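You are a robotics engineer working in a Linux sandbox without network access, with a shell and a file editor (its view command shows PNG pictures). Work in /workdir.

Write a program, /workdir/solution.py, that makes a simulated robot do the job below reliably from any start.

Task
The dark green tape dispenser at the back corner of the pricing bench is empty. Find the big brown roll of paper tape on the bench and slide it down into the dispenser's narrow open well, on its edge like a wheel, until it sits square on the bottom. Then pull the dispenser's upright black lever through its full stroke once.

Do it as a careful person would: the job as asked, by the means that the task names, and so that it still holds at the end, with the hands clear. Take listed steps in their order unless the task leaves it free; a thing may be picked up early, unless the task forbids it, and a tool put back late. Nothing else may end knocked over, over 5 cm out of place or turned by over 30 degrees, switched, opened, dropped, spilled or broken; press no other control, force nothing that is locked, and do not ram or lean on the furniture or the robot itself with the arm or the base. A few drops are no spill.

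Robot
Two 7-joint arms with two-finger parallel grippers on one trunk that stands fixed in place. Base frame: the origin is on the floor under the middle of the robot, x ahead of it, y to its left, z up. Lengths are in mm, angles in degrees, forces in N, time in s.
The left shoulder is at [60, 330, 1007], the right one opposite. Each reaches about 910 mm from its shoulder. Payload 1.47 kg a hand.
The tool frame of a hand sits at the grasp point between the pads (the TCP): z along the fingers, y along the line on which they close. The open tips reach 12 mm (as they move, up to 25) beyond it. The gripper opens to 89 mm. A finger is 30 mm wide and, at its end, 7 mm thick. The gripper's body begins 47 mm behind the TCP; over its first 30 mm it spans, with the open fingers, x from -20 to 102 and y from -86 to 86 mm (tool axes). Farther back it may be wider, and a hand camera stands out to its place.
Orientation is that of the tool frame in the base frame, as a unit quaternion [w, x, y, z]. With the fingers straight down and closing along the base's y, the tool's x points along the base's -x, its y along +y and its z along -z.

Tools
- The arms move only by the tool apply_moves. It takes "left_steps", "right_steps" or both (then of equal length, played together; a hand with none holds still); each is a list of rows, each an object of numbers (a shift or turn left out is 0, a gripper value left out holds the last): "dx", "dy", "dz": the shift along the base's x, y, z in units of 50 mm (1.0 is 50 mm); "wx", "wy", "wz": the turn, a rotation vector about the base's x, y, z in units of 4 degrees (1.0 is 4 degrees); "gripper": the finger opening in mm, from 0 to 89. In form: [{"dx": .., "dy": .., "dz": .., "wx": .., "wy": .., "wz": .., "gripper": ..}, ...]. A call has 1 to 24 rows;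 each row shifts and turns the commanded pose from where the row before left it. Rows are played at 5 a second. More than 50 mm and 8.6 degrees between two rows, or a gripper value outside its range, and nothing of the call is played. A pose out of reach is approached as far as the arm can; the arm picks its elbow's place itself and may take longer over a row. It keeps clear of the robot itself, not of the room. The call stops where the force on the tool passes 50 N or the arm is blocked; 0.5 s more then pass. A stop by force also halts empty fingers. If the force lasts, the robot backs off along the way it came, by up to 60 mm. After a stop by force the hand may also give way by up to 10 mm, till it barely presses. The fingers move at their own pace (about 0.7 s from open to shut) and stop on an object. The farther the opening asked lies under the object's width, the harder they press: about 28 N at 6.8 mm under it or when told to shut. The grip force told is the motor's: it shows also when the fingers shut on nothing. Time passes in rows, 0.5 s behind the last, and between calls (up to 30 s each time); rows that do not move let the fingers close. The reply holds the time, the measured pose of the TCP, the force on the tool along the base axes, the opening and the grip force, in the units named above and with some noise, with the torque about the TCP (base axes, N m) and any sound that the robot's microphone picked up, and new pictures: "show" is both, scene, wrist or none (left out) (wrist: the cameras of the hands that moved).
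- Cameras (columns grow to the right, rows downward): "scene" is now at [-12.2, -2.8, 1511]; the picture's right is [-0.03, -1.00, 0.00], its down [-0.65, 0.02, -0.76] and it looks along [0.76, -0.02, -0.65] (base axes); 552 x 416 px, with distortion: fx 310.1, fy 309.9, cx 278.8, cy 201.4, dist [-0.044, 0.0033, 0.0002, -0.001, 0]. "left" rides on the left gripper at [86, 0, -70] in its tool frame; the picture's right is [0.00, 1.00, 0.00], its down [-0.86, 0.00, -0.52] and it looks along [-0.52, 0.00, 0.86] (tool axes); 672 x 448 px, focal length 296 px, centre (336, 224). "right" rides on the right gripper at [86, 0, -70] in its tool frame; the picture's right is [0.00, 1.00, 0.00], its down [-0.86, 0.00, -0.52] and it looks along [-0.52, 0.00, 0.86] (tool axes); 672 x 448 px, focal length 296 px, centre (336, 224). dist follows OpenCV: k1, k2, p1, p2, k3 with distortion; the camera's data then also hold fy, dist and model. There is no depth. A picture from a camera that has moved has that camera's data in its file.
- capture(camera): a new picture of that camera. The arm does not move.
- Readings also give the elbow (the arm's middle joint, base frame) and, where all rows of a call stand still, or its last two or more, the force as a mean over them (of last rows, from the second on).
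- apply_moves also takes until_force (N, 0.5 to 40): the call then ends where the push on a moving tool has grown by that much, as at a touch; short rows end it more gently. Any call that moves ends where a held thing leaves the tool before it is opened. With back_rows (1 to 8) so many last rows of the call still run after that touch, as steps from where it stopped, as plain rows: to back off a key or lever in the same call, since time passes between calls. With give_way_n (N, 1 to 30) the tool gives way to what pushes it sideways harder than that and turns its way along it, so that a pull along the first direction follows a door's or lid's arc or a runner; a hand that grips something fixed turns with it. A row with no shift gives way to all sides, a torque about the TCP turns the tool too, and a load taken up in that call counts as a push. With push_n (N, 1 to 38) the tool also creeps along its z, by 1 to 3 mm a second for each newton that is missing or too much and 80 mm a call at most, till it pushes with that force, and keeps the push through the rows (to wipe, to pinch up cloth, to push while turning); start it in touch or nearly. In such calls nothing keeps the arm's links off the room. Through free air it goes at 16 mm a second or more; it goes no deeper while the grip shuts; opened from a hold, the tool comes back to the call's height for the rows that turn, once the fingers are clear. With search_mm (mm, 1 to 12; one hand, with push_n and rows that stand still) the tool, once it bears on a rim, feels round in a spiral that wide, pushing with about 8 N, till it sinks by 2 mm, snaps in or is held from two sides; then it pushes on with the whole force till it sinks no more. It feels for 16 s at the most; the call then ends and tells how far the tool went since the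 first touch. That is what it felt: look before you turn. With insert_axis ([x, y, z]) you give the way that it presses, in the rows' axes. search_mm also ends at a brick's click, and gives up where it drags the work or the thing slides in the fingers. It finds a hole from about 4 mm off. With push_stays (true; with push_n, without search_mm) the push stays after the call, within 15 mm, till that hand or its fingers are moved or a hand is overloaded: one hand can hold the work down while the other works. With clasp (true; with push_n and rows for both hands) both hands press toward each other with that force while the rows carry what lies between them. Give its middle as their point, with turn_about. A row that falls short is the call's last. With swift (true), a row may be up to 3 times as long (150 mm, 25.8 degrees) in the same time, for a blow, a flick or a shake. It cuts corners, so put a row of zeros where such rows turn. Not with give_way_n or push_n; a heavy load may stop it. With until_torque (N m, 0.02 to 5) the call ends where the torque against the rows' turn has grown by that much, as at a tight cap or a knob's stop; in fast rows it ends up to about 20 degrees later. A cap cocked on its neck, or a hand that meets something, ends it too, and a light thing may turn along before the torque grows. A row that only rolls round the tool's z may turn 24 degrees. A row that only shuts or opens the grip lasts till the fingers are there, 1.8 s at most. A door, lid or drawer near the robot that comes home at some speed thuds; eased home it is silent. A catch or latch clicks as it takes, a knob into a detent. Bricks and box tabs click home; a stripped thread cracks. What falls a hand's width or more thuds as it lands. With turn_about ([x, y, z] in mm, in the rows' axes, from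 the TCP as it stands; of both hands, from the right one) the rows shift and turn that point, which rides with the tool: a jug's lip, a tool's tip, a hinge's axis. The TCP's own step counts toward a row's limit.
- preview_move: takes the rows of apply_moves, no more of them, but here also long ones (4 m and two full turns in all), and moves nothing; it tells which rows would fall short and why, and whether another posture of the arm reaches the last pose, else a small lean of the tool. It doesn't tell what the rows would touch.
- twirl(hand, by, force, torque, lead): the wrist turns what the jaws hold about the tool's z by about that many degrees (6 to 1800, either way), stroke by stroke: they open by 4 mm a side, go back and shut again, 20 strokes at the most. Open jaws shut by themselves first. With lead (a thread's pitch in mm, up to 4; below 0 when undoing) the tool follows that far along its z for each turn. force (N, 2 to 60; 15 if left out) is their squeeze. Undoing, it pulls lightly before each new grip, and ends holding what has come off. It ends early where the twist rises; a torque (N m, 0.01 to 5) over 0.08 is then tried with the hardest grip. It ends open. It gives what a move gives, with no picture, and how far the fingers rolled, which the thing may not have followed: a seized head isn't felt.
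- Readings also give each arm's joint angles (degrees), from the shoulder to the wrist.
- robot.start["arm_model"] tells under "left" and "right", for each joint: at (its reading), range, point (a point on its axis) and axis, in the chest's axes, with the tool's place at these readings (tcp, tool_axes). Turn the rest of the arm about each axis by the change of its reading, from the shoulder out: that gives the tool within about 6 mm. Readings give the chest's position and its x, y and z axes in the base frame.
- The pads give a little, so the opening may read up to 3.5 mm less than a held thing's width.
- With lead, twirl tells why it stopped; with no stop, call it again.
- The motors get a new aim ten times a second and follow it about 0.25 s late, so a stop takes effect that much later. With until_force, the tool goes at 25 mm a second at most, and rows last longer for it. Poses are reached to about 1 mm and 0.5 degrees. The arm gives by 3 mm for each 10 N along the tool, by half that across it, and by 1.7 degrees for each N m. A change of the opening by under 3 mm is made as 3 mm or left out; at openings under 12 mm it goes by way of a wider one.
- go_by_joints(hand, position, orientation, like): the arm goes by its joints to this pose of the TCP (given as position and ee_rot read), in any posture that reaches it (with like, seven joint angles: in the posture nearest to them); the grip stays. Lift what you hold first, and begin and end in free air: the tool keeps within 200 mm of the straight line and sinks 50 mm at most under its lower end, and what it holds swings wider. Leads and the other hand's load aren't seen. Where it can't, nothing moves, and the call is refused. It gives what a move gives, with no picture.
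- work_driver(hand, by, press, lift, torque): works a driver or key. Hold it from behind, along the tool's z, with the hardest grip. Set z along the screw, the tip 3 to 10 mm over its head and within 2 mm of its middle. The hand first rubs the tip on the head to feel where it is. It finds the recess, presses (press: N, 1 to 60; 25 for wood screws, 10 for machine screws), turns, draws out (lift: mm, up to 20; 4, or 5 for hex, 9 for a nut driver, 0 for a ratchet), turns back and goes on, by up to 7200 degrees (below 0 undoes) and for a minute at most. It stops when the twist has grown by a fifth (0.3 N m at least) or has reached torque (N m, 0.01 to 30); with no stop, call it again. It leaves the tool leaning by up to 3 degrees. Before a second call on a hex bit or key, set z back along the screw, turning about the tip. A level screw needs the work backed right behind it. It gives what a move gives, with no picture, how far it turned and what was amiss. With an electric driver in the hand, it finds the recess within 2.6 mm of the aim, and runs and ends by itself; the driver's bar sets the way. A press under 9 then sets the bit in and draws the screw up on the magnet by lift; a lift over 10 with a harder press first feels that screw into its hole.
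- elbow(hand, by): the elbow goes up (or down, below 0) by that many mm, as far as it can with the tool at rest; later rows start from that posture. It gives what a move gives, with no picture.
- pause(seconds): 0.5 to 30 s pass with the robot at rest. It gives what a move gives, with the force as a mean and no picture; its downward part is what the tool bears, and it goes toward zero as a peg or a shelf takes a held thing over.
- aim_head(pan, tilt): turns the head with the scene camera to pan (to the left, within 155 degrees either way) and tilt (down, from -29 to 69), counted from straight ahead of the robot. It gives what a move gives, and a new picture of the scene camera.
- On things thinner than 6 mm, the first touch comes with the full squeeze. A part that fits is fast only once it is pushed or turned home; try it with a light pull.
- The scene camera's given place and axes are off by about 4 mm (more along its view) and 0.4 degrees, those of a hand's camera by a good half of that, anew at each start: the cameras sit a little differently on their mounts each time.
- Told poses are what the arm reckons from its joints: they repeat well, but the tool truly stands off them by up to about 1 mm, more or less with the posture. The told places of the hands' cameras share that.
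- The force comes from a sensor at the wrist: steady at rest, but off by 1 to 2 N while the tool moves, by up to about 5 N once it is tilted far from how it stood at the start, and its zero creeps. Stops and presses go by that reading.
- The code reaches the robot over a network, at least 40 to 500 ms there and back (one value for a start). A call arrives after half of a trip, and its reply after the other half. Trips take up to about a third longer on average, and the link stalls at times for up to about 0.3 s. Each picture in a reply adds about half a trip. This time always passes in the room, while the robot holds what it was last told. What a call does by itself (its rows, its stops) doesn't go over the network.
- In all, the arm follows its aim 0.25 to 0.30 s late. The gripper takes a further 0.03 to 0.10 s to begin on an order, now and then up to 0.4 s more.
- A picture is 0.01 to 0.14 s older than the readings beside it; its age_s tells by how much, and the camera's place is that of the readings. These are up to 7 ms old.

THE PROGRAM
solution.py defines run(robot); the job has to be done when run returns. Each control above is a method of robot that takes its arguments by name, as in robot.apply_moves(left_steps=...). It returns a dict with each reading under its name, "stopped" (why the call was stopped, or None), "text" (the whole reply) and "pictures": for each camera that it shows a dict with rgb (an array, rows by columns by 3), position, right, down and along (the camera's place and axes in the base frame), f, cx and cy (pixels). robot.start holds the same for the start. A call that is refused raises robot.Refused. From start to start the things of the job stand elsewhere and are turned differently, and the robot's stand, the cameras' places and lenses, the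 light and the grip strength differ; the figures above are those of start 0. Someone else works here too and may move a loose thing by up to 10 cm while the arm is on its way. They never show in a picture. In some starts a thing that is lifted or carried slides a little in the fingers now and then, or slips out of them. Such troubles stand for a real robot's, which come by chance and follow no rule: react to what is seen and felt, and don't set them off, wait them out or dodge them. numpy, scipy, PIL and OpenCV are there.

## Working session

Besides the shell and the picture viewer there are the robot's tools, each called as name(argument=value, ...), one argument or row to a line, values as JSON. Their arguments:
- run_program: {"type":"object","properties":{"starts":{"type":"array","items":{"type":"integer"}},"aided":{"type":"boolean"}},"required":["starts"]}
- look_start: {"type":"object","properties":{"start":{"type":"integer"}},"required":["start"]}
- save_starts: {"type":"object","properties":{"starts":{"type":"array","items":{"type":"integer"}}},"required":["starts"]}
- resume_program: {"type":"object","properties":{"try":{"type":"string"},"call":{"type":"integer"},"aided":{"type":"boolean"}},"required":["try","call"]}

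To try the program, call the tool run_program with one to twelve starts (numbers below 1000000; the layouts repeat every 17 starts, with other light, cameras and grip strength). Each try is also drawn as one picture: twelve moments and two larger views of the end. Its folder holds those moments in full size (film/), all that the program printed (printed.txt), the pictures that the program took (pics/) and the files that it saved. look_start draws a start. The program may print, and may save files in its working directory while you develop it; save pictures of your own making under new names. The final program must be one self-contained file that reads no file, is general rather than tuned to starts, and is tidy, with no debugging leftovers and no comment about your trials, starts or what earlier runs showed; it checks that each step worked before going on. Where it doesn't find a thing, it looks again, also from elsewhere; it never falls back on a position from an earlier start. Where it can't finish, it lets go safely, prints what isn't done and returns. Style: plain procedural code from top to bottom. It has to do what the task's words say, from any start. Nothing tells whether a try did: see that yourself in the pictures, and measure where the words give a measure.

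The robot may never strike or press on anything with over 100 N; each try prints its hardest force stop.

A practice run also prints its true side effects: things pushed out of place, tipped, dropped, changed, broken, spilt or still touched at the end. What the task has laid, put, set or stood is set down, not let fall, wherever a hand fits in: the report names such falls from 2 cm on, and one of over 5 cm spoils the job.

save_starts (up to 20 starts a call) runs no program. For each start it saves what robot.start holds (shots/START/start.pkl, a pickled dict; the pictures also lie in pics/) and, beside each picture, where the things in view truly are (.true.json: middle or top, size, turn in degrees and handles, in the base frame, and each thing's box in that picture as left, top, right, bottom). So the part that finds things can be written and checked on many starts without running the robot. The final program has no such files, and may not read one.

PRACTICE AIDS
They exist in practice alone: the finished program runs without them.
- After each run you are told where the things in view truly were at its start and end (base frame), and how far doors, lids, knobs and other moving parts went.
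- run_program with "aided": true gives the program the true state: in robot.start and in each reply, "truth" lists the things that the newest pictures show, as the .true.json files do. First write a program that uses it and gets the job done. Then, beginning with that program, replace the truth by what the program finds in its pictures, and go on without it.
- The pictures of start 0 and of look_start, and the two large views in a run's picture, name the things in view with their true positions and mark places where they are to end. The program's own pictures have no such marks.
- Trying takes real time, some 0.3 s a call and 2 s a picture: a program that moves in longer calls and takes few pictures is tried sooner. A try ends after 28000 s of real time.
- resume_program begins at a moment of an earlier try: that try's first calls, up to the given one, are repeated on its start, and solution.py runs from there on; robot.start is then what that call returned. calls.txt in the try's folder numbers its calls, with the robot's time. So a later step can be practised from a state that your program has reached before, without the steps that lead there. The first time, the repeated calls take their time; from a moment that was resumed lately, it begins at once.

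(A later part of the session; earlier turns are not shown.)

```bash
cd /workdir && sed -n 330,700p solution.py
```

```text
            miss = misses(values)
            slopes = np.array([(misses(values + 0.01 * e) - miss) / 0.01 for e in np.eye(len(free))])
            weights = 0.5 * strengths / (1 + (3 * miss / reach) ** 2) ** 2
            values -= np.linalg.solve((slopes * weights) @ slopes.T + np.eye(len(free)),
                                      (slopes * weights) @ miss + values)
    matched = (np.abs(misses(values)) < 1.3) & (strengths > 0.3)
    return matched.sum() / max(len(matched), 1), *unpack(values)


def find_dispenser(view):
    """The dispenser's pose in one picture, or None."""
    places = grid(np.arange(150, 1100, 25), np.arange(-800, 800, 25), BENCH_Z)
    green = cv2.blur(view["green"], (11, 11))
    places = places[sample(green, project(view, places + Z * 60)) > 0.15]
    score, pose = search(view, dispenser_scores, places, np.array([turn(Z * a) for a in range(0, 360, 10)]), 25, 10)
    if score < 0.45:
        return None
    matched, pose, _ = fit_edges([view], dispenser_edges, pose, [15, 15, 0, 0, 0, 5], widest=8)
    return pose if matched > 0.45 else None


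def roll_candidates(view, dispenser):
    """The roll's likely poses in a picture, best first: on its edge, flat or leaning, on the bench or the dispenser."""
    brown = cv2.dilate(cv2.blur(view["brown"], (5, 5)), np.ones((15, 15)))
    bench = grid(np.arange(-130, 520, 16), np.arange(-110, 760, 16), 0)
    bench = bench[box_distances(bench, [*BODY, *NEIGHBOURS]).min(axis=1) > 0]
    well = grid([0], [0], FLOOR_H)
    tops = np.vstack([grid(np.arange(x0, x1, 16), np.arange(y0, y1, 16), top) for (x0, y0, _), (x1, y1, top) in BODY])
    found = []
    for support, angle, handicap in ((bench, 0, 0), (bench, 90, 0), (well, 0, 0), (tops, 0, 0.05), (tops, 90, 0.05),
                                     (bench, 22, 0.15), (bench, 44, 0.15), (bench, 66, 0.15)):
        frame = turn(-Y * angle)
        yaws = range(0, {0: 180, 90: 20}.get(angle, 360), 20)
        places = to_base(dispenser, support + Z * (frame[2] @ [ROLL_HALF, 0, ROLL_R]))
        probes = places[:, None] + 45 * np.array([X, -X, Y, -Y, Z])
        places = places[(sample(brown, project(view, probes)) > 0.6).sum(axis=1) >= 2]
        for half in np.array_split(yaws, 2 if 0 < angle < 90 else 1):
            score, pose = search(view, roll_scores, places, np.array([turn(Z * a) @ frame for a in half]), 16, 20)
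            found.append((score - handicap, pose))
    found.sort(key=lambda entry: -entry[0])
    return [pose for score, pose in found if score > max(0.45, found[0][0] - 0.25)]


def find_clutter(view, dispenser, roll):
    """Points of the bench in front of the dispenser where something other than the roll seems to stand."""
    points = to_base(dispenser, grid(np.arange(-85, 60, 5), np.arange(325, 640, 5), 0))
    tones = np.log(cv2.GaussianBlur(view["colour"], (0, 0), 2.5) + 0.03)
    tones = np.stack([sample(tones[..., c], project(view, points), -3) for c in range(3)], axis=-1)
    sight, toward = points - view["position"], roll[0] - view["position"]
    beside_roll = np.linalg.norm(np.cross(sight, toward), axis=1) / np.linalg.norm(sight, axis=1) > ROLL_R + 30
    fronts = points[beside_roll & (np.abs(tones - np.percentile(tones, 75, axis=0)).max(axis=1) > 0.5)]
    return np.vstack([fronts, fronts + 40 * unit(toward * [1, 1, 0])])


def measure_roll(view, dispenser, expected):
    """The exact pose of the roll in a hand camera's picture, or None."""
    candidates = roll_candidates(view, dispenser)
    fits = [(0.6, candidates[0] if candidates else None)]
    for guess, widest, upright in product([*candidates, expected], (16, 6), (True, False)):
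        if upright and tilt(guess) > 1:
            continue
        freedom = ([10, 10, 0, 0, 0, 10], [0, 0, 5, 0, 0, 0]) if upright else ([8, 10, 10, 0, 8, 8], [0] * 6)
        matched, pose, mount = fit_edges([view], roll_edges, guess, *freedom, widest)
        if is_brown(view, pose) and abs(mount[2]) < 20:
            fits.append((matched - (0 if upright else 0.07), pose))
    return best(fits)[1]


def sits_in_well(view, dispenser):
    """Whether a hand camera's picture shows the roll square on the bottom of the well."""
    def edges(eye):
        points, directions = roll_edges(eye)
        seen = ~hidden_by_dispenser(eye + SEAT, points + SEAT)
        return points[seen], directions[seen]

    seat = (to_base(dispenser, SEAT), dispenser[1])
    matched, pose, _ = best(fit_edges([view], edges, shifted(seat, y * seat[1][:, 1]), [4, 4, 6, 0, 3, 3], widest=8)
                            for y in (0, -4, 4))
    return matched > 0.6 and is_brown(view, pose) and same_place(pose, seat, 10, 6) and pose[0][2] < seat[0][2] + 6


def measure_slide(view, tool, before):
    """How far the held roll's middle lies from its proper place in the hand, in the tool's axes."""
    frame = tool[1][:, [1, 2, 0]]
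    places = to_base(tool, [[x, 0, GRIP_R + z] for x in range(-36, 37, 3) for z in range(-15, 37, 3)])
    brownest = places[roll_scores(view, places, np.tile(frame, (len(places), 1, 1)), 3).argmax()]
    guesses = [brownest + z * tool[1][:, 2] for z in (-5, 0, 5)]
    guesses += [to_base(tool, before + (GRIP_R + z) * Z) for z in (0, 6, 12, 18)]
    matched, pose, _ = best(fit_edges([view], roll_edges, (guess, frame), [2, 8, 8, 0, 0, 0], widest=12)
                            for guess in guesses)
    return to_local(tool, pose[0]) * [1, 0, 1] - GRIP_R * Z if matched > 0.6 else before


# ---------------------------------------------------------------- reach and clearance

def tool_axes(closing, lean=0.0, fingers=-Z):
    """Fingers that close along a direction and are then leant about it."""
    return turn(closing * lean) @ np.column_stack([np.cross(closing, fingers), closing, fingers])


def headed_axes(swing, heading):
    """Fingers down with the camera toward the heading, then swung by a rotation vector."""
    return turn(swing) @ turn(Z * heading) @ np.diag([1.0, -1.0, -1.0])


def swing_and_heading(hand, pose, spin=0.0):
    """Inverse of headed_axes; of the equal headings, the one nearest to that wrist spin."""
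    fingers = pose[1][:, 2]
    swing = unit(np.cross(-Z, fingers)) * angle_between(-Z, fingers)
    near = azimuth(pose[0] - shoulder(hand)) + spin
    return swing, near + wrap(azimuth(turn(-swing) @ pose[1][:, 0]) - near)


def shoulder(hand):
    return np.array([60.0, 330.0 * SIDE[hand], 1007.0])


def interpolate(hand, poses, step, twist, spin=0.0):
    """Closely spaced poses from the first pose on, turning the way that avoids the wrist's end stop."""
    path = []
    for a, b in zip(poses, poses[1:]):
        (swing_a, head_a), (swing_b, head_b) = swing_and_heading(hand, a, spin), swing_and_heading(hand, b)
        spin = 0.0
        turned = np.hypot(np.linalg.norm(swing_b - swing_a), head_b - head_a)
        count = int(max(np.linalg.norm(b[0] - a[0]) / step, turned / twist)) + 1
        for t in np.arange(1, count + 1) / count:
            path.append((a[0] + t * (b[0] - a[0]),
                         headed_axes(swing_a + t * (swing_b - swing_a), head_a + t * (head_b - head_a))))
    return path


def arm_balls(hand, pose, opening=89.0):
    """Balls (x, y, z, radius) round the hand and the forearm with the elbow up; None if out of easy reach."""
    fingers = pose[1][:, 2]
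    flange = pose[0] - HAND_LENGTH * fingers
    elbow = root = shoulder(hand)
    for _ in range(3):
        outward = unit(flange - elbow - fingers * ((flange - elbow) @ fingers))
        wrist = flange - WRIST_OFFSET * outward
        span = np.linalg.norm(wrist - root)
        line = (wrist - root) / span
        foot = min((UPPER_ARM ** 2 - FOREARM ** 2 + span ** 2) / (2 * span), UPPER_ARM)
        elbow = root + foot * line + np.sqrt(max(UPPER_ARM ** 2 - foot ** 2, 0)) * unit(Z - line * line[2])
    if not (230 < span < 636 and 20 < angle_between(wrist - elbow, fingers) < 160
            and angle_between(outward, pose[1][:, 0]) < 145):
        return None
    forearm = [[*(elbow + t * (wrist - elbow)), 70] for t in np.linspace(0, 1, 7)]
    jaw = FINGER_BALLS + [0, opening / 2, 0, 0]
    balls = np.vstack([jaw, jaw * [1, -1, 1, 1], HAND_BALLS])
    return np.vstack([np.column_stack([to_base(pose, balls[:, :3]), balls[:, 3]]), forearm])


def is_free(hand, poses, dispenser, margin=5.0, loaded=False, more=(LEVER_BOX, CLUTTER)):
    """Whether the way through these poses is in reach and clear of the things on the bench."""
    ring = np.radians(np.arange(0, 360, 30))
    load = np.array([[ROLL_R * np.cos(a), y, GRIP_R + ROLL_R * np.sin(a)] for a in ring for y in (-25, 25)])
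    boxes = [*BODY, *NEIGHBOURS, *more]
    for pose in list(poses[1:]) + interpolate(hand, poses, 40, 20):
        balls = arm_balls(hand, pose, 2 * ROLL_HALF if loaded else 89.0)
        if balls is None:
            return False
        if loaded:
            balls = np.vstack([balls, np.column_stack([to_base(pose, load), np.zeros(len(load))])])
        if (box_distances(to_local(dispenser, balls[:, :3]), boxes) - balls[:, 3:]).min() < margin:
            return False
    return True


def backed(pose, distance):
    return shifted(pose, -distance * pose[1][:, 2])


def grasp_at(middle, axes):
    """The tool pose that holds a roll with its middle at that point."""
    return backed((middle, axes), GRIP_R)


def rest_pose(hand):
    position = np.array([300.0, 520.0 * SIDE[hand], 1190.0])
    return position, headed_axes(np.zeros(3), azimuth(position - shoulder(hand)))


# ---------------------------------------------------------------- planning

def route(hand, here, goal, dispenser):
    """Way points that bring the empty hand to the goal, or None."""
    home = (np.array([380.0, 200.0 * SIDE[hand], 1170.0]), rest_pose(hand)[1])
    outs, ins = ([[], [eased(hand, np.maximum(to_base(pose, GRIP_R * Z), [-np.inf, -np.inf, BENCH_Z + 255]), pose[1])],
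                  [(0.35 * home[0] + 0.65 * pose[0], pose[1])], [(0.7 * home[0] + 0.3 * pose[0], pose[1])],
                  [eased(hand, to_base(dispenser, [14, 250, 220]), pose[1])]] for pose in (here, goal))
    vias = sorted((first + middle + last for middle in ([], [home]) for first in outs for last in ins), key=len)
    for margin, via in product((20, 10, 2), vias):
        if is_free(hand, [here, *via, goal], dispenser, margin, more=(LEVER_BOX, ROLL_ROOM)):
            return [*via, goal]
    return None


def survey_poses(hand, dispenser):
    """Poses from which the hand's camera sees the well from three sides."""
    target = to_base(dispenser, [0, 30, RIM_H])
    heading = azimuth(target - shoulder(hand))
    for spin in (-90, 0, 90):
        for lean in range(0, 51, 10):
            axes = headed_axes(-lean * (turn(Z * heading) @ Y), heading + spin)
            pose = backed((target + 25 * axes[:, 0], axes), (210 - 25 * axes[2, 0]) / -axes[2, 2])
            if is_free(hand, [pose, pose], dispenser, margin=22):
                yield pose
                break


def eased(hand, middle, axes):
    """The pose that holds a roll at that point, with the fingers leant outward as far as the reach needs:
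    about the roll's axis where that helps, which keeps the roll upright."""
    side = turn(Z * azimuth(middle - shoulder(hand))) @ Y
    axis = axes[:, 1] * np.sign(axes[:, 1] @ side)
    for slant, lean in product(range(0, 51, 5), range(0, 36, 5)):
        pose = grasp_at(middle, turn(-slant * side) @ turn(-lean * axis) @ axes)
        if arm_balls(hand, shifted(pose, 20 * Z)) is not None:
            break
    return pose


def rocked(middle, axes, angle):
    """A roll's middle and the axes of the tool on it after it rocks on its rims so that its axis rises that much."""
    level = unit(axes[:, 1] * [1, 1, 0])
    hinge, rim = np.cross(level, Z), ROLL_HALF * level
    before, after = (turn(a * hinge) @ (np.sign(a) * rim + ROLL_R * Z) - np.sign(a) * rim
                     for a in (rise(axes[:, 1]), rise(axes[:, 1]) + angle))
    return middle - before + after, turn(angle * hinge) @ axes


def grasp_poses(hand, roll, style):
    """Four poses that take a standing roll by its faces: high over it, just over it, round it and holding it.
    The style is the closing direction, the hand's lean about the roll's axis and the angle by which the hand
    tips a far roll toward itself or a leaning roll off its prop."""
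    closing, lean, tip = style
    axis = roll[1][:, 0] * np.sign(roll[1][:, 0] @ closing)
    square = tool_axes(axis, lean, -roll_frame(axis)[:, 2])
    out = -square[:, 2]
    middle, axes = rocked(roll[0], square, tip)
    return [eased(hand, roll[0] + 50 * out + 65 * Z, axes), (roll[0] + (GRIP_R + 48) * out, axes),
            (roll[0] + GRIP_R * out, axes), grasp_at(middle, axes)]


def grasp_styles(hand, roll, dispenser, effort):
    """The styles in which the hand can take the roll, plainest first, up to an effort in degrees of lean."""
    away = roll[1][:, 0] * (1 if roll[1][:, 0] @ (-Z if tilt(roll) > 6 else roll[0] - shoulder(hand)) > 0 else -1)
    choices = sorted((abs(lean) + 5 * tip, lean, tip) for lean in range(-70, 71, 10) for tip in (0, 11, 17, 24, 32))
    styles = ((sign * away, lean, sign * tip) for cost, lean, tip in choices if cost <= effort for sign in (1, -1))
    return list(islice((style for style in styles
                        if is_free(hand, grasp_poses(hand, roll, style), dispenser, margin=2)), 6))


def ways_to_well(hand, roll, dispenser):
    """Ways over the dispenser's housing and past its lever; the last two poses are over the well and in it."""
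    for lean, sign in product((0, 10, -10, 20, -20), (1, -1)):
        axes = tool_axes(sign * dispenser[1][:, 0], lean)
        seat = grasp_at(to_base(dispenser, SEAT), axes)
        over = shifted(seat, (RIM_H - FLOOR_H + 30) * Z)
        if is_free(hand, [over, over, seat], dispenser, margin=2):
            yield [eased(hand, to_base(dispenser, [14, y, HOUSING_H + ROLL_R + 26]), axes)
                   for y in (250, 150, 50) if y < to_local(dispenser, roll[0])[1]] + [over, seat]


def bench_places(clutter, dispenser, yaws):
    """Poses for a roll set down on the bench in front of the dispenser, those with room round them first."""
    def room(place):
        return (np.abs(to_local(place, clutter)[:, :2]) - [ROLL_HALF, ROLL_R]).max(axis=1).min(initial=12) // 6

    return sorted([(to_base(dispenser, [x, y, ROLL_R]), dispenser[1] @ turn(Z * yaw))
                   for y, yaw, x in product(range(370, 571, 40), yaws, (-50, -70))], key=room, reverse=True)


def ways_to_bench(hand, clutter, dispenser):
    """Ways to a place on the bench from which a hand can take the roll to the well."""
    for place in bench_places(clutter, dispenser, (0, -20, 20, -40, 40)):
        styles = grasp_styles(hand, place, dispenser, 50)
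        if styles and any(plan_for(taker, place, dispenser, ways_to_well(taker, place, dispenser), 40)
                          for taker in SIDE):
            for style in styles:
                seat = grasp_poses(hand, place, style)[-1]
                yield [eased(hand, place[0] + 90 * Z, seat[1]), seat]


def lifts(hand, roll, hold):
    """Ways to lift the held roll. If tipped, it is first rocked upright or turned so about the fingers, low down."""
    middle, (_, closing, fingers) = to_base(hold, GRIP_R * Z), hold[1].T
    uprights = [(8, *rocked(middle, hold[1], -rise(closing)))]
    if abs(rise(closing)) > 3:
        level = unit(np.cross(Z, fingers))
        uprights += [(65 if tilt(roll) > 6 else 8, middle, tool_axes(axis, 0, fingers)) for axis in (level, -level)]
    for high, (low, middle, axes) in product((90, 155), uprights):
        yield [grasp_at(middle + low * Z, axes), eased(hand, middle + high * Z, axes)]


def plan_for(hand, roll, dispenser, ways, effort):
    """A style of grasp and the way on which the hand then carries the roll, as upright as it can; or None."""
    styles = grasp_styles(hand, roll, dispenser, effort)
    holds = [grasp_poses(hand, roll, style)[-1] for style in styles]
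    starts = [(style, hold, lift) for style, hold in zip(styles, holds) for lift in lifts(hand, roll, hold)]
    plan, least_slant = None, 90
    for way in islice(ways, 20) if styles else ():
        if not is_free(hand, [way[0], *way[:-1]], dispenser, loaded=True, more=[LEVER_BOX]):
            continue
        for style, hold, lift in starts:
            slant = max(abs(rise(axes[:, 1])) for _, axes in interpolate(hand, lift + way, 60, 20))
            if (slant < least_slant - 1 and is_free(hand, [hold, *lift], dispenser, margin=2)
                    and is_free(hand, [lift[-1], lift[-1], way[0]], dispenser, loaded=True)):
                plan, least_slant = (style, lift + way), slant
                if slant < 4:
                    return plan
    return plan


def plan_carry(roll, clutter, dispenser, set_down=False):
    """Which hand takes the roll, whether it goes to the well or first to a handier place, and how; or None.
    A roll that was just set down at such a place goes to the well even if that takes more effort."""
    for effort, to_well, hand in product((70, 210) if set_down else (30, 50, 210), (True, False), SIDE):
        ways = ways_to_well(hand, roll, dispenser) if to_well else ways_to_bench(hand, clutter, dispenser)
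        plan = plan_for(hand, roll, dispenser, ways, effort)
        if plan:
            return hand, to_well, *plan
    return None


def plans_to_stand_up(roll, clutter, dispenser):
    """Hands and poses that take the roll by its wall, lift it, turn it on its edge and set it down."""
    face = roll[1][:, 0] * np.sign(roll[1][:, 0] @ (Z - 0.2 * X))
    top = unit(np.cross(np.cross(face, Z - 0.1 * dispenser[1][:, 0]), face))
    headings = sorted(range(-150, 181, 30), key=abs)
    low_things = [LEVER_BOX, BENCH_TOP, INNER_CLUTTER]
    for lean, heading, hand, sign in product((0, 15, 30, 42), headings, SIDE, (1, -1)):
        outward = turn(face * heading) @ top
        lying = (roll[0], np.column_stack([face, outward, np.cross(face, outward)]))
        hold = (to_base(lying, WALL_GRIP), tool_axes(sign * outward, lean, -face))
        lifted = shifted(backed(hold, 60), 85 * Z)
        if not (is_free(hand, [lifted, lifted, backed(hold, 60)], dispenser, more=low_things)
                and is_free(hand, [lifted, hold], dispenser, more=[LEVER_BOX, BENCH_TOP])):
            continue
        for (middle, _), spin, yaw in product(bench_places(clutter, dispenser, [0]), (0, 30, -30), headings):
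            axis = turn(Z * yaw) @ -dispenser[1][:, 0]
            standing = (middle, turn(axis * spin) @ np.column_stack([axis, Z, np.cross(axis, Z)]))
            seat = (to_base(standing, WALL_GRIP), standing[1] @ lying[1].T @ hold[1])
            over, away = shifted(seat, 75 * Z), backed(seat, 55)
            if (seat[1][2, 0] > -0.1 and angle_between(seat[1][:, 2], seat[0] - shoulder(hand)) > 25
                    and is_free(hand, [over, seat, away], dispenser, more=low_things)
                    and is_free(hand, [lifted, over], dispenser)
                    and any(grasp_styles(taker, standing, dispenser, 50) for taker in SIDE)):
                yield hand, hold, lifted, over, seat
                break


def lever_pose(dispenser, style, angle):
    """The pose that holds the lever so many degrees into its stroke, with a pad behind the handle."""
    sign, lean = style
    frame = dispenser[1] @ turn(-X * (LEVER_REST + angle))
    return to_base(dispenser, PIVOT) + LEVER_GRIP_R * frame[:, 2], frame @ tool_axes(sign * Y, -sign * lean)


def plan_lever(dispenser):
    """Which hand pulls the lever and in which style."""
    for lean, hand, sign in product((30, 15, 45, 0, 60), ("right", "left"), (1, -1)):
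        stroke = [lever_pose(dispenser, (sign, lean), angle) for angle in range(0, 64, 9)]
        ready = backed(stroke[0], 75)
        if (is_free(hand, [ready, *stroke], dispenser, more=[CLUTTER])
                and route(hand, rest_pose(hand), ready, dispenser)):
            return hand, (sign, lean)
    raise Trouble("no hand reaches the lever")


# ---------------------------------------------------------------- moving and looking
```

```bash
cd /workdir && sed -n 700,1050p solution.py
```

```text
# ---------------------------------------------------------------- moving and looking
# "now" holds the robot's latest readings, each hand's last aim and the correction of each hand camera's mount.

def tool_pose(now, hand):
    w, x, y, z = now[hand + "_ee_rot"]
    return np.array(now[hand + "_position"], float), Rotation.from_quat([x, y, z, w]).as_matrix()


def rows_to(now, hand, poses, step, twist):
    """Rows through the poses, from the last pose asked for or, after a stop, from the measured one."""
    last = now.get(hand + "_aim") or tool_pose(now, hand)
    rows = []
    for pose in interpolate(hand, [last, *poses], step, twist, SIDE[hand] * now[hand + "_joint angles"][6]):
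        shift = (pose[0] - last[0]) / 50
        spin = Rotation.from_matrix(pose[1] @ last[1].T).as_rotvec(degrees=True) / 4
        rows.append(dict(zip(("dx", "dy", "dz", "wx", "wy", "wz"), map(float, [*shift, *spin]))))
        last = pose
    return rows


def play(robot, now, hand, rows, **options):
    """Play rows for one hand; tells whether they ran without a stop."""
    for first in range(0, len(rows), 24):
        now.update(robot.apply_moves(**{hand + "_steps": rows[first:first + 24]}, **options))
        if now["stopped"]:
            now[hand + "_aim"] = None
            return False
    return True


def move(robot, now, hand, poses, step, twist=6.5, **options):
    """Move one hand through the poses, by so many mm and degrees a row; tells whether it arrived."""
    played = play(robot, now, hand, rows_to(now, hand, poses, step, twist), **options)
    miss = np.linalg.norm(tool_pose(now, hand)[0] - poses[-1][0])
    arrived = played and miss < 5 + np.linalg.norm(now[hand + "_force"])
    now[hand + "_aim"] = poses[-1] if arrived and "out of reach" not in now["text"] else None
    return arrived


def set_fingers(robot, now, hand, opening):
    play(robot, now, hand, [{"gripper": float(opening)}, {"dx": 0.0}, {"dx": 0.0}])


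def holds(now, hand):
    """Whether the fingers press on something."""
    return now[hand + "_grip_width"] > 15 and now[hand + "_gripper_force"] > 5


def grip(robot, now, hand, width, tolerance=4.0):
    """Shut the fingers; tells whether they hold something of that width."""
    set_fingers(robot, now, hand, 0)
    return holds(now, hand) and abs(now[hand + "_grip_width"] - width) < tolerance


def travel(robot, now, hand, goal, dispenser):
    """Bring the empty hand to the goal; tells whether it got there."""
    way = route(hand, tool_pose(now, hand), goal, dispenser)
    return way is not None and move(robot, now, hand, way, 35)


def park(robot, now, dispenser, but=None):
    """Take the empty hands, but for one, out of the way and out of the head camera's view."""
    for hand in [side for side in SIDE if side != but]:
        for _ in range(4):
            if (np.linalg.norm(tool_pose(now, hand)[0] - rest_pose(hand)[0]) < 20
                    or travel(robot, now, hand, rest_pose(hand), dispenser)):
                break
            here = tool_pose(now, hand)
            move(robot, now, hand, [eased(hand, to_base(here, GRIP_R * Z) + 40 * Z, here[1])], 10, until_force=10)
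        else:
            raise Trouble(f"the {hand} hand finds no clear way back")


def look(robot, now, camera):
    """A picture taken at rest."""
    now.update(robot.pause(seconds=0.5))
    view = prepared(robot.capture(camera=camera)["pictures"][camera])
    return remounted(view, now.get(camera + "_mount", np.zeros(6)))


def look_around(robot, now):
    """Pictures of the bench, as many as are asked for: from the head in several aims, then from the parked hands."""
    for pan, tilt in ((8, 50), (-15, 45), (30, 45), (8, 35), (8, 65)):
        now.update(robot.aim_head(pan=pan, tilt=tilt))
        yield look(robot, now, "scene")
    for hand in SIDE:
        for y in (350, 100):
            move(robot, now, hand, [(np.array([500.0, y * SIDE[hand], 1280.0]), headed_axes(-50 * Y, 0))], 35)
            view = look(robot, now, hand)
            move(robot, now, hand, [rest_pose(hand)], 35)
            yield view


# ---------------------------------------------------------------- the job

def locate_dispenser(robot, now):
    for view in look_around(robot, now):
        dispenser = find_dispenser(view)
        if dispenser:
            return dispenser
    raise Trouble("the dispenser was not found")


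def sight_roll(robot, now, dispenser):
    """Where the roll and other things seem to stand, from a new picture each time that it is asked."""
    for _ in range(2):
        for view in look_around(robot, now):
            for roll in roll_candidates(view, dispenser)[:1]:
                yield roll, find_clutter(view, dispenser, roll)
    raise Trouble("the roll was not found at a place where a hand can take it")


def survey(robot, now, hand, dispenser):
    """Measure the dispenser from close by, together with the mount of the hand's camera."""
    now.pop(hand + "_mount", None)
    for enough in (0.72, 0.6):
        views = [look(robot, now, hand) for pose in survey_poses(hand, dispenser)
                 if travel(robot, now, hand, pose, dispenser)]
        likely = [dispenser, *filter(None, map(find_dispenser, views))]
        nearby = [shifted(dispenser, shift) for shift in grid(range(-24, 25, 12), range(-24, 25, 12), 0)]
        for guesses in (likely, nearby) if views else ():
            matched, pose, mount = best(fit_edges(views, dispenser_edges, guess, [15, 15, 1, 0, 0, 3],
                                                  [1.7, 1.7, 5, 0.25, 0.25, 0.25]) for guess in guesses)
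            if matched > enough:
                now[hand + "_mount"] = mount
                return pose
        park(robot, now, dispenser)
        dispenser = locate_dispenser(robot, now)
    raise Trouble("the dispenser's well could not be measured")


def take_roll(robot, now, hand, roll, style, dispenser):
    """Close in on the roll, looking on the way, and grip it. Gives whether it is held and where it was last seen."""
    if not travel(robot, now, hand, grasp_poses(hand, roll, style)[0], dispenser):
        return False, None
    seen = measure_roll(look(robot, now, hand), dispenser, roll)
    if not same_place(seen, roll, 8, 5):
        return False, seen
    high, over, _, _ = grasp_poses(hand, seen, style)
    move(robot, now, hand, [over], 15)
    roll = measure_roll(look(robot, now, hand), dispenser, seen)
    if not same_place(roll, seen, 6, 5):
        move(robot, now, hand, [high], 15)
        return False, roll
    _, over, around, hold = grasp_poses(hand, roll, style)
    if move(robot, now, hand, [over, around], 5, until_force=5):
        set_fingers(robot, now, hand, 62)
        move(robot, now, hand, [hold], 3)
        if grip(robot, now, hand, 2 * ROLL_HALF):
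            return True, roll
        set_fingers(robot, now, hand, 62)
        move(robot, now, hand, [around], 3)
        set_fingers(robot, now, hand, 89)
    move(robot, now, hand, [over, high], 15)
    return False, roll


def lower(robot, now, hand, seat):
    """Bring the held roll straight down through that pose, slowly at the end; tells whether it came to bear.
    A touch above that pose counts only when it is felt again at the same height."""
    levels = np.array([35, *np.arange(12.5, -15, -2.5)])
    height = np.inf
    for _ in range(4):
        move(robot, now, hand, [shifted(seat, z * Z) for z in levels[levels < height - 1]], 10, until_force=5)
        if not (now["stopped"] and holds(now, hand)):
            return False
        before, height = height, tool_pose(now, hand)[0][2] - seat[0][2]
        if height < 3 or before - height < 3:
            break
    return True


def carry_roll(robot, now, hand, way, to_well):
    """Carry the roll along the way and lower it until it bears, making up for its slide in the fingers.
    Tells whether it then sits as low as it should."""
    slide = np.zeros(3)
    for leg in filter(None, (way[:-4], way[-4:-1])):
        if not move(robot, now, hand, [shifted(pose, -pose[1] @ slide) for pose in leg], 22):
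            return False
        slide = measure_slide(look(robot, now, hand), tool_pose(now, hand), slide)
    over, seat = way[-2:]
    drift = np.zeros(3)
    for across in (0, 0, 3, -3, 0) if to_well else (0,):
        shift = drift + seat[1] @ (across * Y - slide)
        move(robot, now, hand, [shifted(over, shift)], 10)
        if not (holds(now, hand) and lower(robot, now, hand, shifted(seat, shift))):
            return False
        slide = measure_slide(look(robot, now, hand), tool_pose(now, hand), slide)
        if to_base(tool_pose(now, hand), slide)[2] < seat[0][2] + (6 if to_well else 12):
            return True
        sideways = np.array(now[hand + "_force"]) * [1, 1, 0]
        if np.linalg.norm(sideways) > 3:
            drift += 2.5 * unit(sideways)
    return False


def carry_back(robot, now, hand, way):
    """Take the roll back along its way and lower it where it stood."""
    nearest = np.argmin([np.linalg.norm(pose[0] - tool_pose(now, hand)[0]) for pose in way[:-1]])
    if move(robot, now, hand, way[max(nearest, 1):0:-1], 15):
        lower(robot, now, hand, shifted(way[0], -10 * Z))


def let_go(robot, now, hand):
    """Open the fingers and draw the hand back off the roll."""
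    set_fingers(robot, now, hand, 70)
    here = tool_pose(now, hand)
    move(robot, now, hand, [backed(here, 50), eased(hand, backed(here, 90 - GRIP_R)[0], here[1])], 15)
    set_fingers(robot, now, hand, 89)


def stand_roll_up(robot, now, roll, plan, dispenser):
    """Take the roll by its wall and stand it on its edge. Gives its pose if it lies elsewhere than planned."""
    hand, hold, lifted, over, seat = plan
    park(robot, now, dispenser, but=hand)
    if not travel(robot, now, hand, lifted, dispenser):
        return None
    seen = measure_roll(look(robot, now, hand), dispenser, roll)
    if not same_place(seen, roll, 5, 6):
        return seen
    set_fingers(robot, now, hand, 75)
    if (move(robot, now, hand, [backed(hold, 60), hold], 5, until_force=5) and grip(robot, now, hand, 30, 9)
            and move(robot, now, hand, [lifted, over], 15, 5)):
        lower(robot, now, hand, seat)
    elif holds(now, hand):
        lower(robot, now, hand, shifted(tool_pose(now, hand), -150 * Z))
    set_fingers(robot, now, hand, 55)
    away = backed(tool_pose(now, hand), 55)
    move(robot, now, hand, [away, shifted(away, 90 * Z), shifted(lifted, 40 * Z)], 15)
    set_fingers(robot, now, hand, 89)
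    return None


def load_roll(robot, now, dispenser):
    """Seat the roll in the well. Gives the dispenser's pose as measured from close by."""
    sightings = sight_roll(robot, now, dispenser)
    roll = clutter = None
    measured, blocked = {}, []
    tries_to_stand, set_down = 0, False
    for _ in range(60):
        if roll is None:
            park(robot, now, dispenser)
            roll, clutter = next(sightings)
            clutter = np.vstack([clutter, *blocked])
        plan = plan_carry(roll, clutter, dispenser, set_down) if tilt(roll) < 30 else None
        if not plan:
            plans = list(islice(plans_to_stand_up(roll, clutter, dispenser), 1 + tries_to_stand % 4))
            if plans:
                roll = stand_roll_up(robot, now, roll, plans[-1], dispenser)
                tries_to_stand += roll is None
                continue
            plan = plan_carry(roll, clutter, dispenser) if 30 <= tilt(roll) < 55 else None
        if not plan:
            roll = None
            continue
        hand, to_well, style, way = plan
        park(robot, now, dispenser, but=hand)
        if to_well and measured.get(hand) is not dispenser:
            dispenser = measured[hand] = measured.get(hand) or survey(robot, now, hand, dispenser)
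            plan = plan_for(hand, roll, dispenser, ways_to_well(hand, roll, dispenser), 210)
            if not plan:
                continue
            style, way = plan
        held, roll = take_roll(robot, now, hand, roll, style, dispenser)
        if not held:
            continue
        goal = (to_base(way[-1], GRIP_R * Z), roll_frame(way[-1][1][:, 1]))
        seated = carry_roll(robot, now, hand, way, to_well)
        set_down = seated and not to_well
        if not holds(now, hand):
            print("The roll slipped out of the fingers; looking for it.")
        elif not seated:
            print("The roll did not go all the way down; putting it back to look again.")
            carry_back(robot, now, hand, way)
            let_go(robot, now, hand)
            roll, measured, blocked = None, {}, [*blocked, goal[0]]
            continue
        let_go(robot, now, hand)
        view = look(robot, now, hand)
        roll = measure_roll(view, dispenser, goal)
        if sits_in_well(view, dispenser) or (seated and to_well and same_place(roll, goal, 15, 8)):
            return dispenser
    raise Trouble("the roll could not be seated in the well")


def lever_angle(now, hand, dispenser):
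    arm = to_local(dispenser, tool_pose(now, hand)[0]) - PIVOT
    return np.degrees(np.arctan2(arm[1], arm[2])) - LEVER_REST


def stroke_lever(robot, now, hand, style, dispenser):
    """Pull the held lever until it meets its end stop, then ease it home. Gives the farthest angle reached."""
    aim = LEVER_STROKE - 6
    moving = move(robot, now, hand, [lever_pose(dispenser, style, a) for a in np.linspace(0, aim, 21)[1:]], 10)
    angles = [lever_angle(now, hand, dispenser)]
    while moving and aim < LEVER_STROKE + 14 and np.linalg.norm(now[hand + "_force"]) < 43:
        aim += 1
        moving = move(robot, now, hand, [lever_pose(dispenser, style, aim)], 2)
        angles.append(lever_angle(now, hand, dispenser))
        if len(angles) > 2 and angles[-1] > LEVER_STROKE - 3 and angles[-1] - angles[-3] < 0.9:
            break
    back = [*np.arange(angles[-1] - 1, 6, -3), *np.arange(min(angles[-1], 6), 0, -0.5), 0]
    move(robot, now, hand, [lever_pose(dispenser, style, angle) for angle in back], 10)
    return max(angles)


def pull_lever(robot, now, dispenser):
    hand, style = plan_lever(dispenser)
    park(robot, now, dispenser, but=hand)
    hold = lever_pose(dispenser, style, 0)
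    for _ in range(3):
        reached = 0
        if travel(robot, now, hand, backed(hold, 75), dispenser):
            set_fingers(robot, now, hand, 60)
            if move(robot, now, hand, [hold], 10, until_force=6):
                if grip(robot, now, hand, LEVER_WIDTH):
                    reached = stroke_lever(robot, now, hand, style, dispenser)
                set_fingers(robot, now, hand, 60)
            move(robot, now, hand, [backed(hold, 75)], 15)
        park(robot, now, dispenser)
        if reached > LEVER_STROKE - 3:
            return
    raise Trouble("the lever did not go through its full stroke")


def run(robot):
    now = dict(robot.start)
    loaded = False
    try:
        for hand in SIDE:
            move(robot, now, hand, [rest_pose(hand)], 35)
        dispenser = locate_dispenser(robot, now)
        dispenser = load_roll(robot, now, dispenser)
        loaded = True
        pull_lever(robot, now, dispenser)
        print("Done: the roll sits in the well and the lever went through its stroke once.")
    except (Trouble, robot.Refused) as trouble:
        undone = "pulling the lever" if loaded else "loading the roll and pulling the lever"
        print(f"Not done: {undone} ({trouble}).")
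        for hand in SIDE:
            if holds(now, hand):
                if not loaded:
                    lower(robot, now, hand, shifted(tool_pose(now, hand), -250 * Z))
                let_go(robot, now, hand)
```

run_program(
  starts=[204,205,206,207,208,209,210,211,212,213,214,215],
)

```text
start 204: the program ran to its end; ended at 124 s after 64 calls; force stops 0; side effects: none; picture: runs/019_start204/film.png
truly, at the start (base frame, mm): kraft tape roll middle [498.0, 255.0, 912.0], turned 10.0 degrees; tape dispenser lever middle [508.0, -213.0, 1040.0], turned to -0.0 degrees (shut 0.0, open 60.0)
truly, at the end (base frame, mm): kraft tape roll middle [576.0, -291.0, 923.0], turned 1.0 degrees; tape dispenser lever middle [508.0, -213.0, 1040.0], turned to -0.0 degrees (shut 0.0, open 60.0)
truly, parts that move: tape dispenser lever turns from 0 (shut) to 60 (open) degrees: -0 at the start, -0 to 60 on the way, -0 at the end; thermometer read key slides from 0 (shut) to 3 (open) mm: -0 at the start, -0 to -0 on the way, -0 at the end; tub sealer press lever turns from 0 (shut) to 35 (open) degrees: -0 at the start, -0 to -0 on the way, -0 at the end; tub sealer carriage slides from 0 (shut) to 120 (open) mm: 0 at the start, 0 to 0 on the way, 0 at the end; tub sealer power switch turns from -25 (shut) to 25 (open) degrees: -25 at the start, -25 to -25 on the way, -25 at the end; pricing bench fourth bay top drawer slides from 0 (shut) to 336 (open) mm: 0 at the start, 0 to 0 on the way, 0 at the end
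Done: the roll sits in the well and the lever went through its stroke once.

start 205: the program ran to its end; ended at 150 s after 71 calls; force stops 0; side effects: none; picture: runs/019_start205/film.png
truly, at the start (base frame, mm): kraft tape roll middle [340.0, 453.0, 912.0], turned -7.0 degrees; tape dispenser lever middle [358.0, -63.0, 1040.0], turned to -0.0 degrees (shut 0.0, open 60.0); tub sealer press lever middle [680.0, -23.0, 1068.0], turned to -0.0 degrees (shut 0.0, open 35.0); cabbage pickle tub middle [498.0, 260.0, 880.0], turned 180.0 degrees; tub sealer power switch middle [567.0, -60.0, 871.0], turned to -25.0 degrees (shut -25.0, open 25.0)
truly, at the end (base frame, mm): kraft tape roll middle [425.0, -134.0, 924.0], turned 0.0 degrees; tape dispenser lever middle [358.0, -63.0, 1040.0], turned to -0.0 degrees (shut 0.0, open 60.0); thermometer read key middle [440.0, 495.0, 881.0], slid to -0.0 (shut 0.0, open 3.0); infrared thermometer middle [440.0, 477.0, 864.0], turned 180.0 degrees
truly, parts that move: tape dispenser lever turns from 0 (shut) to 60 (open) degrees: -0 at the start, -0 to 60 on the way, -0 at the end; tub sealer press lever turns from 0 (shut) to 35 (open) degrees: -0 at the start, -0 to -0 on the way, -0 at the end; tub sealer power switch turns from -25 (shut) to 25 (open) degrees: -25 at the start, -25 to -25 on the way, -25 at the end; thermometer read key slides from 0 (shut) to 3 (open) mm: -0 at the start, -0 to -0 on the way, -0 at the end; tub sealer carriage slides from 0 (shut) to 120 (open) mm: 0 at the start, 0 to 0 on the way, 0 at the end
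Done: the roll sits in the well and the lever went through its stroke once.

start 206: the program ran to its end; ended at 175 s after 91 calls; force stops 0; side effects: none; picture: runs/019_start206/film.png
truly, at the start (base frame, mm): kraft tape roll middle [868.0, 178.0, 912.0], turned 125.0 degrees; tape dispenser lever middle [562.0, -156.0, 1040.0], turned to -0.0 degrees (shut 0.0, open 60.0)
truly, at the end (base frame, mm): kraft tape roll middle [556.0, -258.0, 923.0], turned 136.0 degrees; tape dispenser lever middle [562.0, -156.0, 1040.0], turned to -0.0 degrees (shut 0.0, open 60.0)
truly, parts that move: tape dispenser lever turns from 0 (shut) to 60 (open) degrees: -0 at the start, -0 to 60 on the way, -0 at the end; thermometer read key slides from 0 (shut) to 3 (open) mm: -0 at the start, -0 to -0 on the way, -0 at the end; tub sealer power switch turns from -25 (shut) to 25 (open) degrees: -25 at the start, -25 to -25 on the way, -25 at the end; tub sealer press lever turns from 0 (shut) to 35 (open) degrees: -0 at the start, -0 to -0 on the way, -0 at the end; tub sealer carriage slides from 0 (shut) to 120 (open) mm: 0 at the start, 0 to 0 on the way, 0 at the end
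Done: the roll sits in the well and the lever went through its stroke once.

start 207: the program ran to its end; ended at 195 s after 98 calls; force stops 0; side effects: none; picture: runs/019_start207/film.png
truly, at the start (base frame, mm): kraft tape roll middle [350.0, 321.0, 911.0], turned -10.0 degrees; tape dispenser lever middle [358.0, -63.0, 1040.0], turned to -0.0 degrees (shut 0.0, open 60.0); cabbage pickle tub middle [535.0, 260.0, 880.0], turned 180.0 degrees
truly, at the end (base frame, mm): kraft tape roll middle [424.0, -141.0, 924.0], turned 0.0 degrees; tape dispenser lever middle [358.0, -63.0, 1040.0], turned to -0.0 degrees (shut 0.0, open 60.0); thermometer read key middle [440.0, 495.0, 881.0], slid to -0.0 (shut 0.0, open 3.0); infrared thermometer middle [440.0, 477.0, 864.0], turned 180.0 degrees
truly, parts that move: tape dispenser lever turns from 0 (shut) to 60 (open) degrees: -0 at the start, -0 to 60 on the way, -0 at the end; thermometer read key slides from 0 (shut) to 3 (open) mm: -0 at the start, -0 to -0 on the way, -0 at the end; tub sealer press lever turns from 0 (shut) to 35 (open) degrees: -0 at the start, -0 to -0 on the way, -0 at the end; tub sealer power switch turns from -25 (shut) to 25 (open) degrees: -25 at the start, -25 to -25 on the way, -25 at the end; tub sealer carriage slides from 0 (shut) to 120 (open) mm: 0 at the start, 0 to 0 on the way, 0 at the end
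The roll slipped out of the fingers; looking for it.
The roll slipped out of the fingers; looking for it.
Done: the roll sits in the well and the lever went through its stroke once.

start 208: the program ran to its end; ended at 175 s after 87 calls; force stops 0; side effects: none; picture: runs/019_start208/film.png
truly, at the start (base frame, mm): kraft tape roll middle [623.0, 379.0, 912.0], turned -160.0 degrees; tape dispenser lever middle [458.0, -163.0, 1040.0], turned to -0.0 degrees (shut 0.0, open 60.0); cabbage pickle tub middle [625.0, 160.0, 880.0], turned 180.0 degrees
truly, at the end (base frame, mm): kraft tape roll middle [525.0, -238.0, 924.0], turned 180.0 degrees; tape dispenser lever middle [458.0, -163.0, 1040.0], turned to -0.0 degrees (shut 0.0, open 60.0); thermometer read key middle [540.0, 395.0, 881.0], slid to -0.0 (shut 0.0, open 3.0); infrared thermometer middle [540.0, 377.0, 864.0], turned 180.0 degrees
truly, parts that move: tape dispenser lever turns from 0 (shut) to 60 (open) degrees: -0 at the start, -0 to 60 on the way, -0 at the end; thermometer read key slides from 0 (shut) to 3 (open) mm: -0 at the start, -0 to -0 on the way, -0 at the end; pricing bench fourth bay top drawer slides from 0 (shut) to 336 (open) mm: 0 at the start, 0 to 0 on the way, 0 at the end; tub sealer press lever turns from 0 (shut) to 35 (open) degrees: -0 at the start, -0 to -0 on the way, -0 at the end; tub sealer carriage slides from 0 (shut) to 120 (open) mm: 0 at the start, 0 to 0 on the way, 0 at the end; tub sealer power switch turns from -25 (shut) to 25 (open) degrees: -25 at the start, -25 to -25 on the way, -25 at the end
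Done: the roll sits in the well and the lever went through its stroke once.

start 209: the program ran to its end; ended at 148 s after 72 calls; force stops 0; side effects: none; picture: runs/019_start209/film.png
truly, at the start (base frame, mm): kraft tape roll middle [546.0, 435.0, 912.0], turned 88.0 degrees; tape dispenser lever middle [358.0, -63.0, 1040.0], turned to -0.0 degrees (shut 0.0, open 60.0); cabbage pickle tub middle [512.0, 260.0, 880.0], turned -180.0 degrees; tub sealer press lever middle [680.0, -23.0, 1068.0], turned to -0.0 degrees (shut 0.0, open 35.0); tub sealer power switch middle [567.0, -60.0, 871.0], turned to -25.0 degrees (shut -25.0, open 25.0); thermometer read key middle [440.0, 495.0, 881.0], slid to -0.0 (shut 0.0, open 3.0); radish pickle tub middle [622.0, 260.0, 880.0], turned -180.0 degrees
truly, at the end (base frame, mm): kraft tape roll middle [426.0, -132.0, 923.0], turned -180.0 degrees; tape dispenser lever middle [358.0, -63.0, 1040.0], turned to -0.0 degrees (shut 0.0, open 60.0); thermometer read key middle [440.0, 495.0, 881.0], slid to -0.0 (shut 0.0, open 3.0); infrared thermometer middle [440.0, 477.0, 864.0], turned -180.0 degrees
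truly, parts that move: tape dispenser lever turns from 0 (shut) to 60 (open) degrees: -0 at the start, -0 to 60 on the way, -0 at the end; tub sealer press lever turns from 0 (shut) to 35 (open) degrees: -0 at the start, -0 to -0 on the way, -0 at the end; tub sealer power switch turns from -25 (shut) to 25 (open) degrees: -25 at the start, -25 to -25 on the way, -25 at the end; thermometer read key slides from 0 (shut) to 3 (open) mm: -0 at the start, -0 to -0 on the way, -0 at the end; tub sealer carriage slides from 0 (shut) to 120 (open) mm: 0 at the start, 0 to 0 on the way, 0 at the end
Done: the roll sits in the well and the lever went through its stroke once.

start 210: the program ran to its end; ended at 275 s after 141 calls; force stops 0; side effects: none; picture: runs/019_start210/film.png
truly, at the start (base frame, mm): kraft tape roll middle [338.0, 435.0, 912.0], turned -5.0 degrees; tape dispenser roll well top [425.0, -138.0, 862.0], turned 180.0 degrees; tape dispenser lever middle [358.0, -63.0, 1040.0], turned to -0.0 degrees (shut 0.0, open 60.0); tub sealer press lever middle [680.0, -23.0, 1068.0], turned to -0.0 degrees (shut 0.0, open 35.0); tub sealer power switch middle [567.0, -60.0, 871.0], turned to -25.0 degrees (shut -25.0, open 25.0); tub sealer carriage middle [680.0, 3.0, 903.0], slid to 0.0 (shut 0.0, open 120.0); cabbage pickle tub middle [498.0, 260.0, 880.0], turned 180.0 degrees
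truly, at the end (base frame, mm): kraft tape roll middle [426.0, -136.0, 924.0], turned 0.0 degrees; tape dispenser lever middle [358.0, -63.0, 1040.0], turned to -0.0 degrees (shut 0.0, open 60.0); thermometer read key middle [443.0, 495.0, 881.0], slid to -0.0 (shut 0.0, open 3.0); infrared thermometer middle [443.0, 477.0, 864.0], turned -179.0 degrees; cabbage pickle tub middle [498.0, 260.0, 880.0], turned 180.0 degrees
truly, parts that move: tape dispenser lever turns from 0 (shut) to 60 (open) degrees: -0 at the start, -0 to 60 on the way, -0 at the end; tub sealer press lever turns from 0 (shut) to 35 (open) degrees: -0 at the start, -0 to -0 on the way, -0 at the end; tub sealer power switch turns from -25 (shut) to 25 (open) degrees: -25 at the start, -25 to -25 on the way, -25 at the end; tub sealer carriage slides from 0 (shut) to 120 (open) mm: 0 at the start, 0 to 0 on the way, 0 at the end; thermometer read key slides from 0 (shut) to 3 (open) mm: -0 at the start, -0 to -0 on the way, -0 at the end
The roll slipped out of the fingers; looking for it.
The roll slipped out of the fingers; looking for it.
The roll slipped out of the fingers; looking for it.
Done: the roll sits in the well and the lever went through its stroke once.

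start 211: the program ran to its end; ended at 197 s after 119 calls; force stops 0; side effects: none; picture: runs/019_start211/film.png
truly, at the start (base frame, mm): kraft tape roll middle [583.0, 348.0, 912.0], turned 93.0 degrees; tape dispenser lever middle [558.0, -63.0, 1040.0], turned to -0.0 degrees (shut 0.0, open 60.0)
truly, at the end (base frame, mm): kraft tape roll middle [625.0, -138.0, 924.0], turned -180.0 degrees; tape dispenser lever middle [558.0, -63.0, 1040.0], turned to -0.0 degrees (shut 0.0, open 60.0)
truly, parts that move: tape dispenser lever turns from 0 (shut) to 60 (open) degrees: -0 at the start, -0 to 60 on the way, -0 at the end; thermometer read key slides from 0 (shut) to 3 (open) mm: -0 at the start, -0 to -0 on the way, -0 at the end; pricing bench fourth bay top drawer slides from 0 (shut) to 336 (open) mm: 0 at the start, 0 to 0 on the way, 0 at the end; tub sealer press lever turns from 0 (shut) to 35 (open) degrees: -0 at the start, -0 to -0 on the way, -0 at the end; tub sealer carriage slides from 0 (shut) to 120 (open) mm: 0 at the start, 0 to 0 on the way, 0 at the end; tub sealer power switch turns from -25 (shut) to 25 (open) degrees: -25 at the start, -25 to -25 on the way, -25 at the end
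Done: the roll sits in the well and the lever went through its stroke once.

start 212: the program ran to its end; ended at 144 s after 70 calls; force stops 0; side effects: none; picture: runs/019_start212/film.png
truly, at the start (base frame, mm): kraft tape roll middle [351.0, 469.0, 912.0], turned -32.0 degrees; tape dispenser lever middle [358.0, -63.0, 1040.0], turned to -0.0 degrees (shut 0.0, open 60.0); tub sealer press lever middle [680.0, -23.0, 1068.0], turned to -0.0 degrees (shut 0.0, open 35.0); thermometer read key middle [440.0, 495.0, 881.0], slid to -0.0 (shut 0.0, open 3.0); cabbage pickle tub middle [560.0, 294.0, 880.0], turned -180.0 degrees; infrared thermometer middle [440.0, 477.0, 864.0], turned -180.0 degrees; tub sealer carriage middle [680.0, 3.0, 903.0], slid to 0.0 (shut 0.0, open 120.0)
truly, at the end (base frame, mm): kraft tape roll middle [425.0, -142.0, 924.0], turned 0.0 degrees; tape dispenser lever middle [358.0, -63.0, 1040.0], turned to -0.0 degrees (shut 0.0, open 60.0); thermometer read key middle [440.0, 495.0, 881.0], slid to -0.0 (shut 0.0, open 3.0); infrared thermometer middle [440.0, 477.0, 864.0], turned -180.0 degrees
truly, parts that move: tape dispenser lever turns from 0 (shut) to 60 (open) degrees: -0 at the start, -0 to 60 on the way, -0 at the end; tub sealer press lever turns from 0 (shut) to 35 (open) degrees: -0 at the start, -0 to -0 on the way, -0 at the end; thermometer read key slides from 0 (shut) to 3 (open) mm: -0 at the start, -0 to -0 on the way, -0 at the end; tub sealer carriage slides from 0 (shut) to 120 (open) mm: 0 at the start, 0 to 0 on the way, 0 at the end; tub sealer power switch turns from -25 (shut) to 25 (open) degrees: -25 at the start, -25 to -25 on the way, -25 at the end
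Done: the roll sits in the well and the lever went through its stroke once.

start 213: the program ran to its end; ended at 175 s after 91 calls; force stops 0; side effects: none; picture: runs/019_start213/film.png
truly, at the start (base frame, mm): kraft tape roll middle [700.0, 288.0, 912.0], turned 42.0 degrees; tape dispenser lever middle [508.0, -213.0, 1040.0], turned to -0.0 degrees (shut 0.0, open 60.0)
truly, at the end (base frame, mm): kraft tape roll middle [576.0, -287.0, 923.0], turned 0.0 degrees; tape dispenser lever middle [508.0, -213.0, 1040.0], turned to -0.0 degrees (shut 0.0, open 60.0)
truly, parts that move: tape dispenser lever turns from 0 (shut) to 60 (open) degrees: -0 at the start, -0 to 60 on the way, -0 at the end; thermometer read key slides from 0 (shut) to 3 (open) mm: -0 at the start, -0 to -0 on the way, -0 at the end; pricing bench fourth bay top drawer slides from 0 (shut) to 336 (open) mm: 0 at the start, 0 to 0 on the way, 0 at the end; tub sealer press lever turns from 0 (shut) to 35 (open) degrees: -0 at the start, -0 to -0 on the way, -0 at the end; tub sealer carriage slides from 0 (shut) to 120 (open) mm: 0 at the start, 0 to 0 on the way, 0 at the end; tub sealer power switch turns from -25 (shut) to 25 (open) degrees: -25 at the start, -25 to -25 on the way, -25 at the end
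Done: the roll sits in the well and the lever went through its stroke once.

start 214: the program ran to its end; ended at 233 s after 121 calls; force stops 0; side effects: none; picture: runs/019_start214/film.png
truly, at the start (base frame, mm): kraft tape roll middle [699.0, 298.0, 912.0], turned 67.0 degrees; tape dispenser lever middle [508.0, -213.0, 1040.0], turned to -0.0 degrees (shut 0.0, open 60.0); thermometer read key middle [590.0, 345.0, 881.0], slid to -0.0 (shut 0.0, open 3.0)
truly, at the end (base frame, mm): kraft tape roll middle [575.0, -284.0, 924.0], turned -180.0 degrees; tape dispenser lever middle [508.0, -213.0, 1040.0], turned to -0.0 degrees (shut 0.0, open 60.0)
truly, parts that move: tape dispenser lever turns from 0 (shut) to 60 (open) degrees: -0 at the start, -0 to 60 on the way, -0 at the end; thermometer read key slides from 0 (shut) to 3 (open) mm: -0 at the start, -0 to -0 on the way, -0 at the end; pricing bench fourth bay top drawer slides from 0 (shut) to 336 (open) mm: 0 at the start, 0 to 0 on the way, 0 at the end; tub sealer press lever turns from 0 (shut) to 35 (open) degrees: -0 at the start, -0 to -0 on the way, -0 at the end; tub sealer carriage slides from 0 (shut) to 120 (open) mm: 0 at the start, 0 to 0 on the way, 0 at the end; tub sealer power switch turns from -25 (shut) to 25 (open) degrees: -25 at the start, -25 to -25 on the way, -25 at the end
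The roll slipped out of the fingers; looking for it.
The roll slipped out of the fingers; looking for it.
Done: the roll sits in the well and the lever went through its stroke once.

start 215: the program ran to its end; ended at 254 s after 140 calls; force stops 0; side effects: none; picture: runs/019_start215/film.png
truly, at the start (base frame, mm): kraft tape roll middle [719.0, 179.0, 912.0], turned -35.0 degrees; tape dispenser lever middle [492.0, -86.0, 1040.0], turned to -0.0 degrees (shut 0.0, open 60.0)
truly, at the end (base frame, mm): kraft tape roll middle [484.0, -189.0, 923.0], turned -45.0 degrees; tape dispenser lever middle [492.0, -86.0, 1040.0], turned to -0.0 degrees (shut 0.0, open 60.0)
truly, parts that move: tape dispenser lever turns from 0 (shut) to 60 (open) degrees: -0 at the start, -0 to 60 on the way, -0 at the end; thermometer read key slides from 0 (shut) to 3 (open) mm: -0 at the start, -0 to -0 on the way, -0 at the end; tub sealer power switch turns from -25 (shut) to 25 (open) degrees: -25 at the start, -25 to -25 on the way, -25 at the end; tub sealer press lever turns from 0 (shut) to 35 (open) degrees: -0 at the start, -0 to -0 on the way, -0 at the end; tub sealer carriage slides from 0 (shut) to 120 (open) mm: 0 at the start, 0 to 0 on the way, 0 at the end
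Done: the roll sits in the well and the lever went through its stroke once.
```

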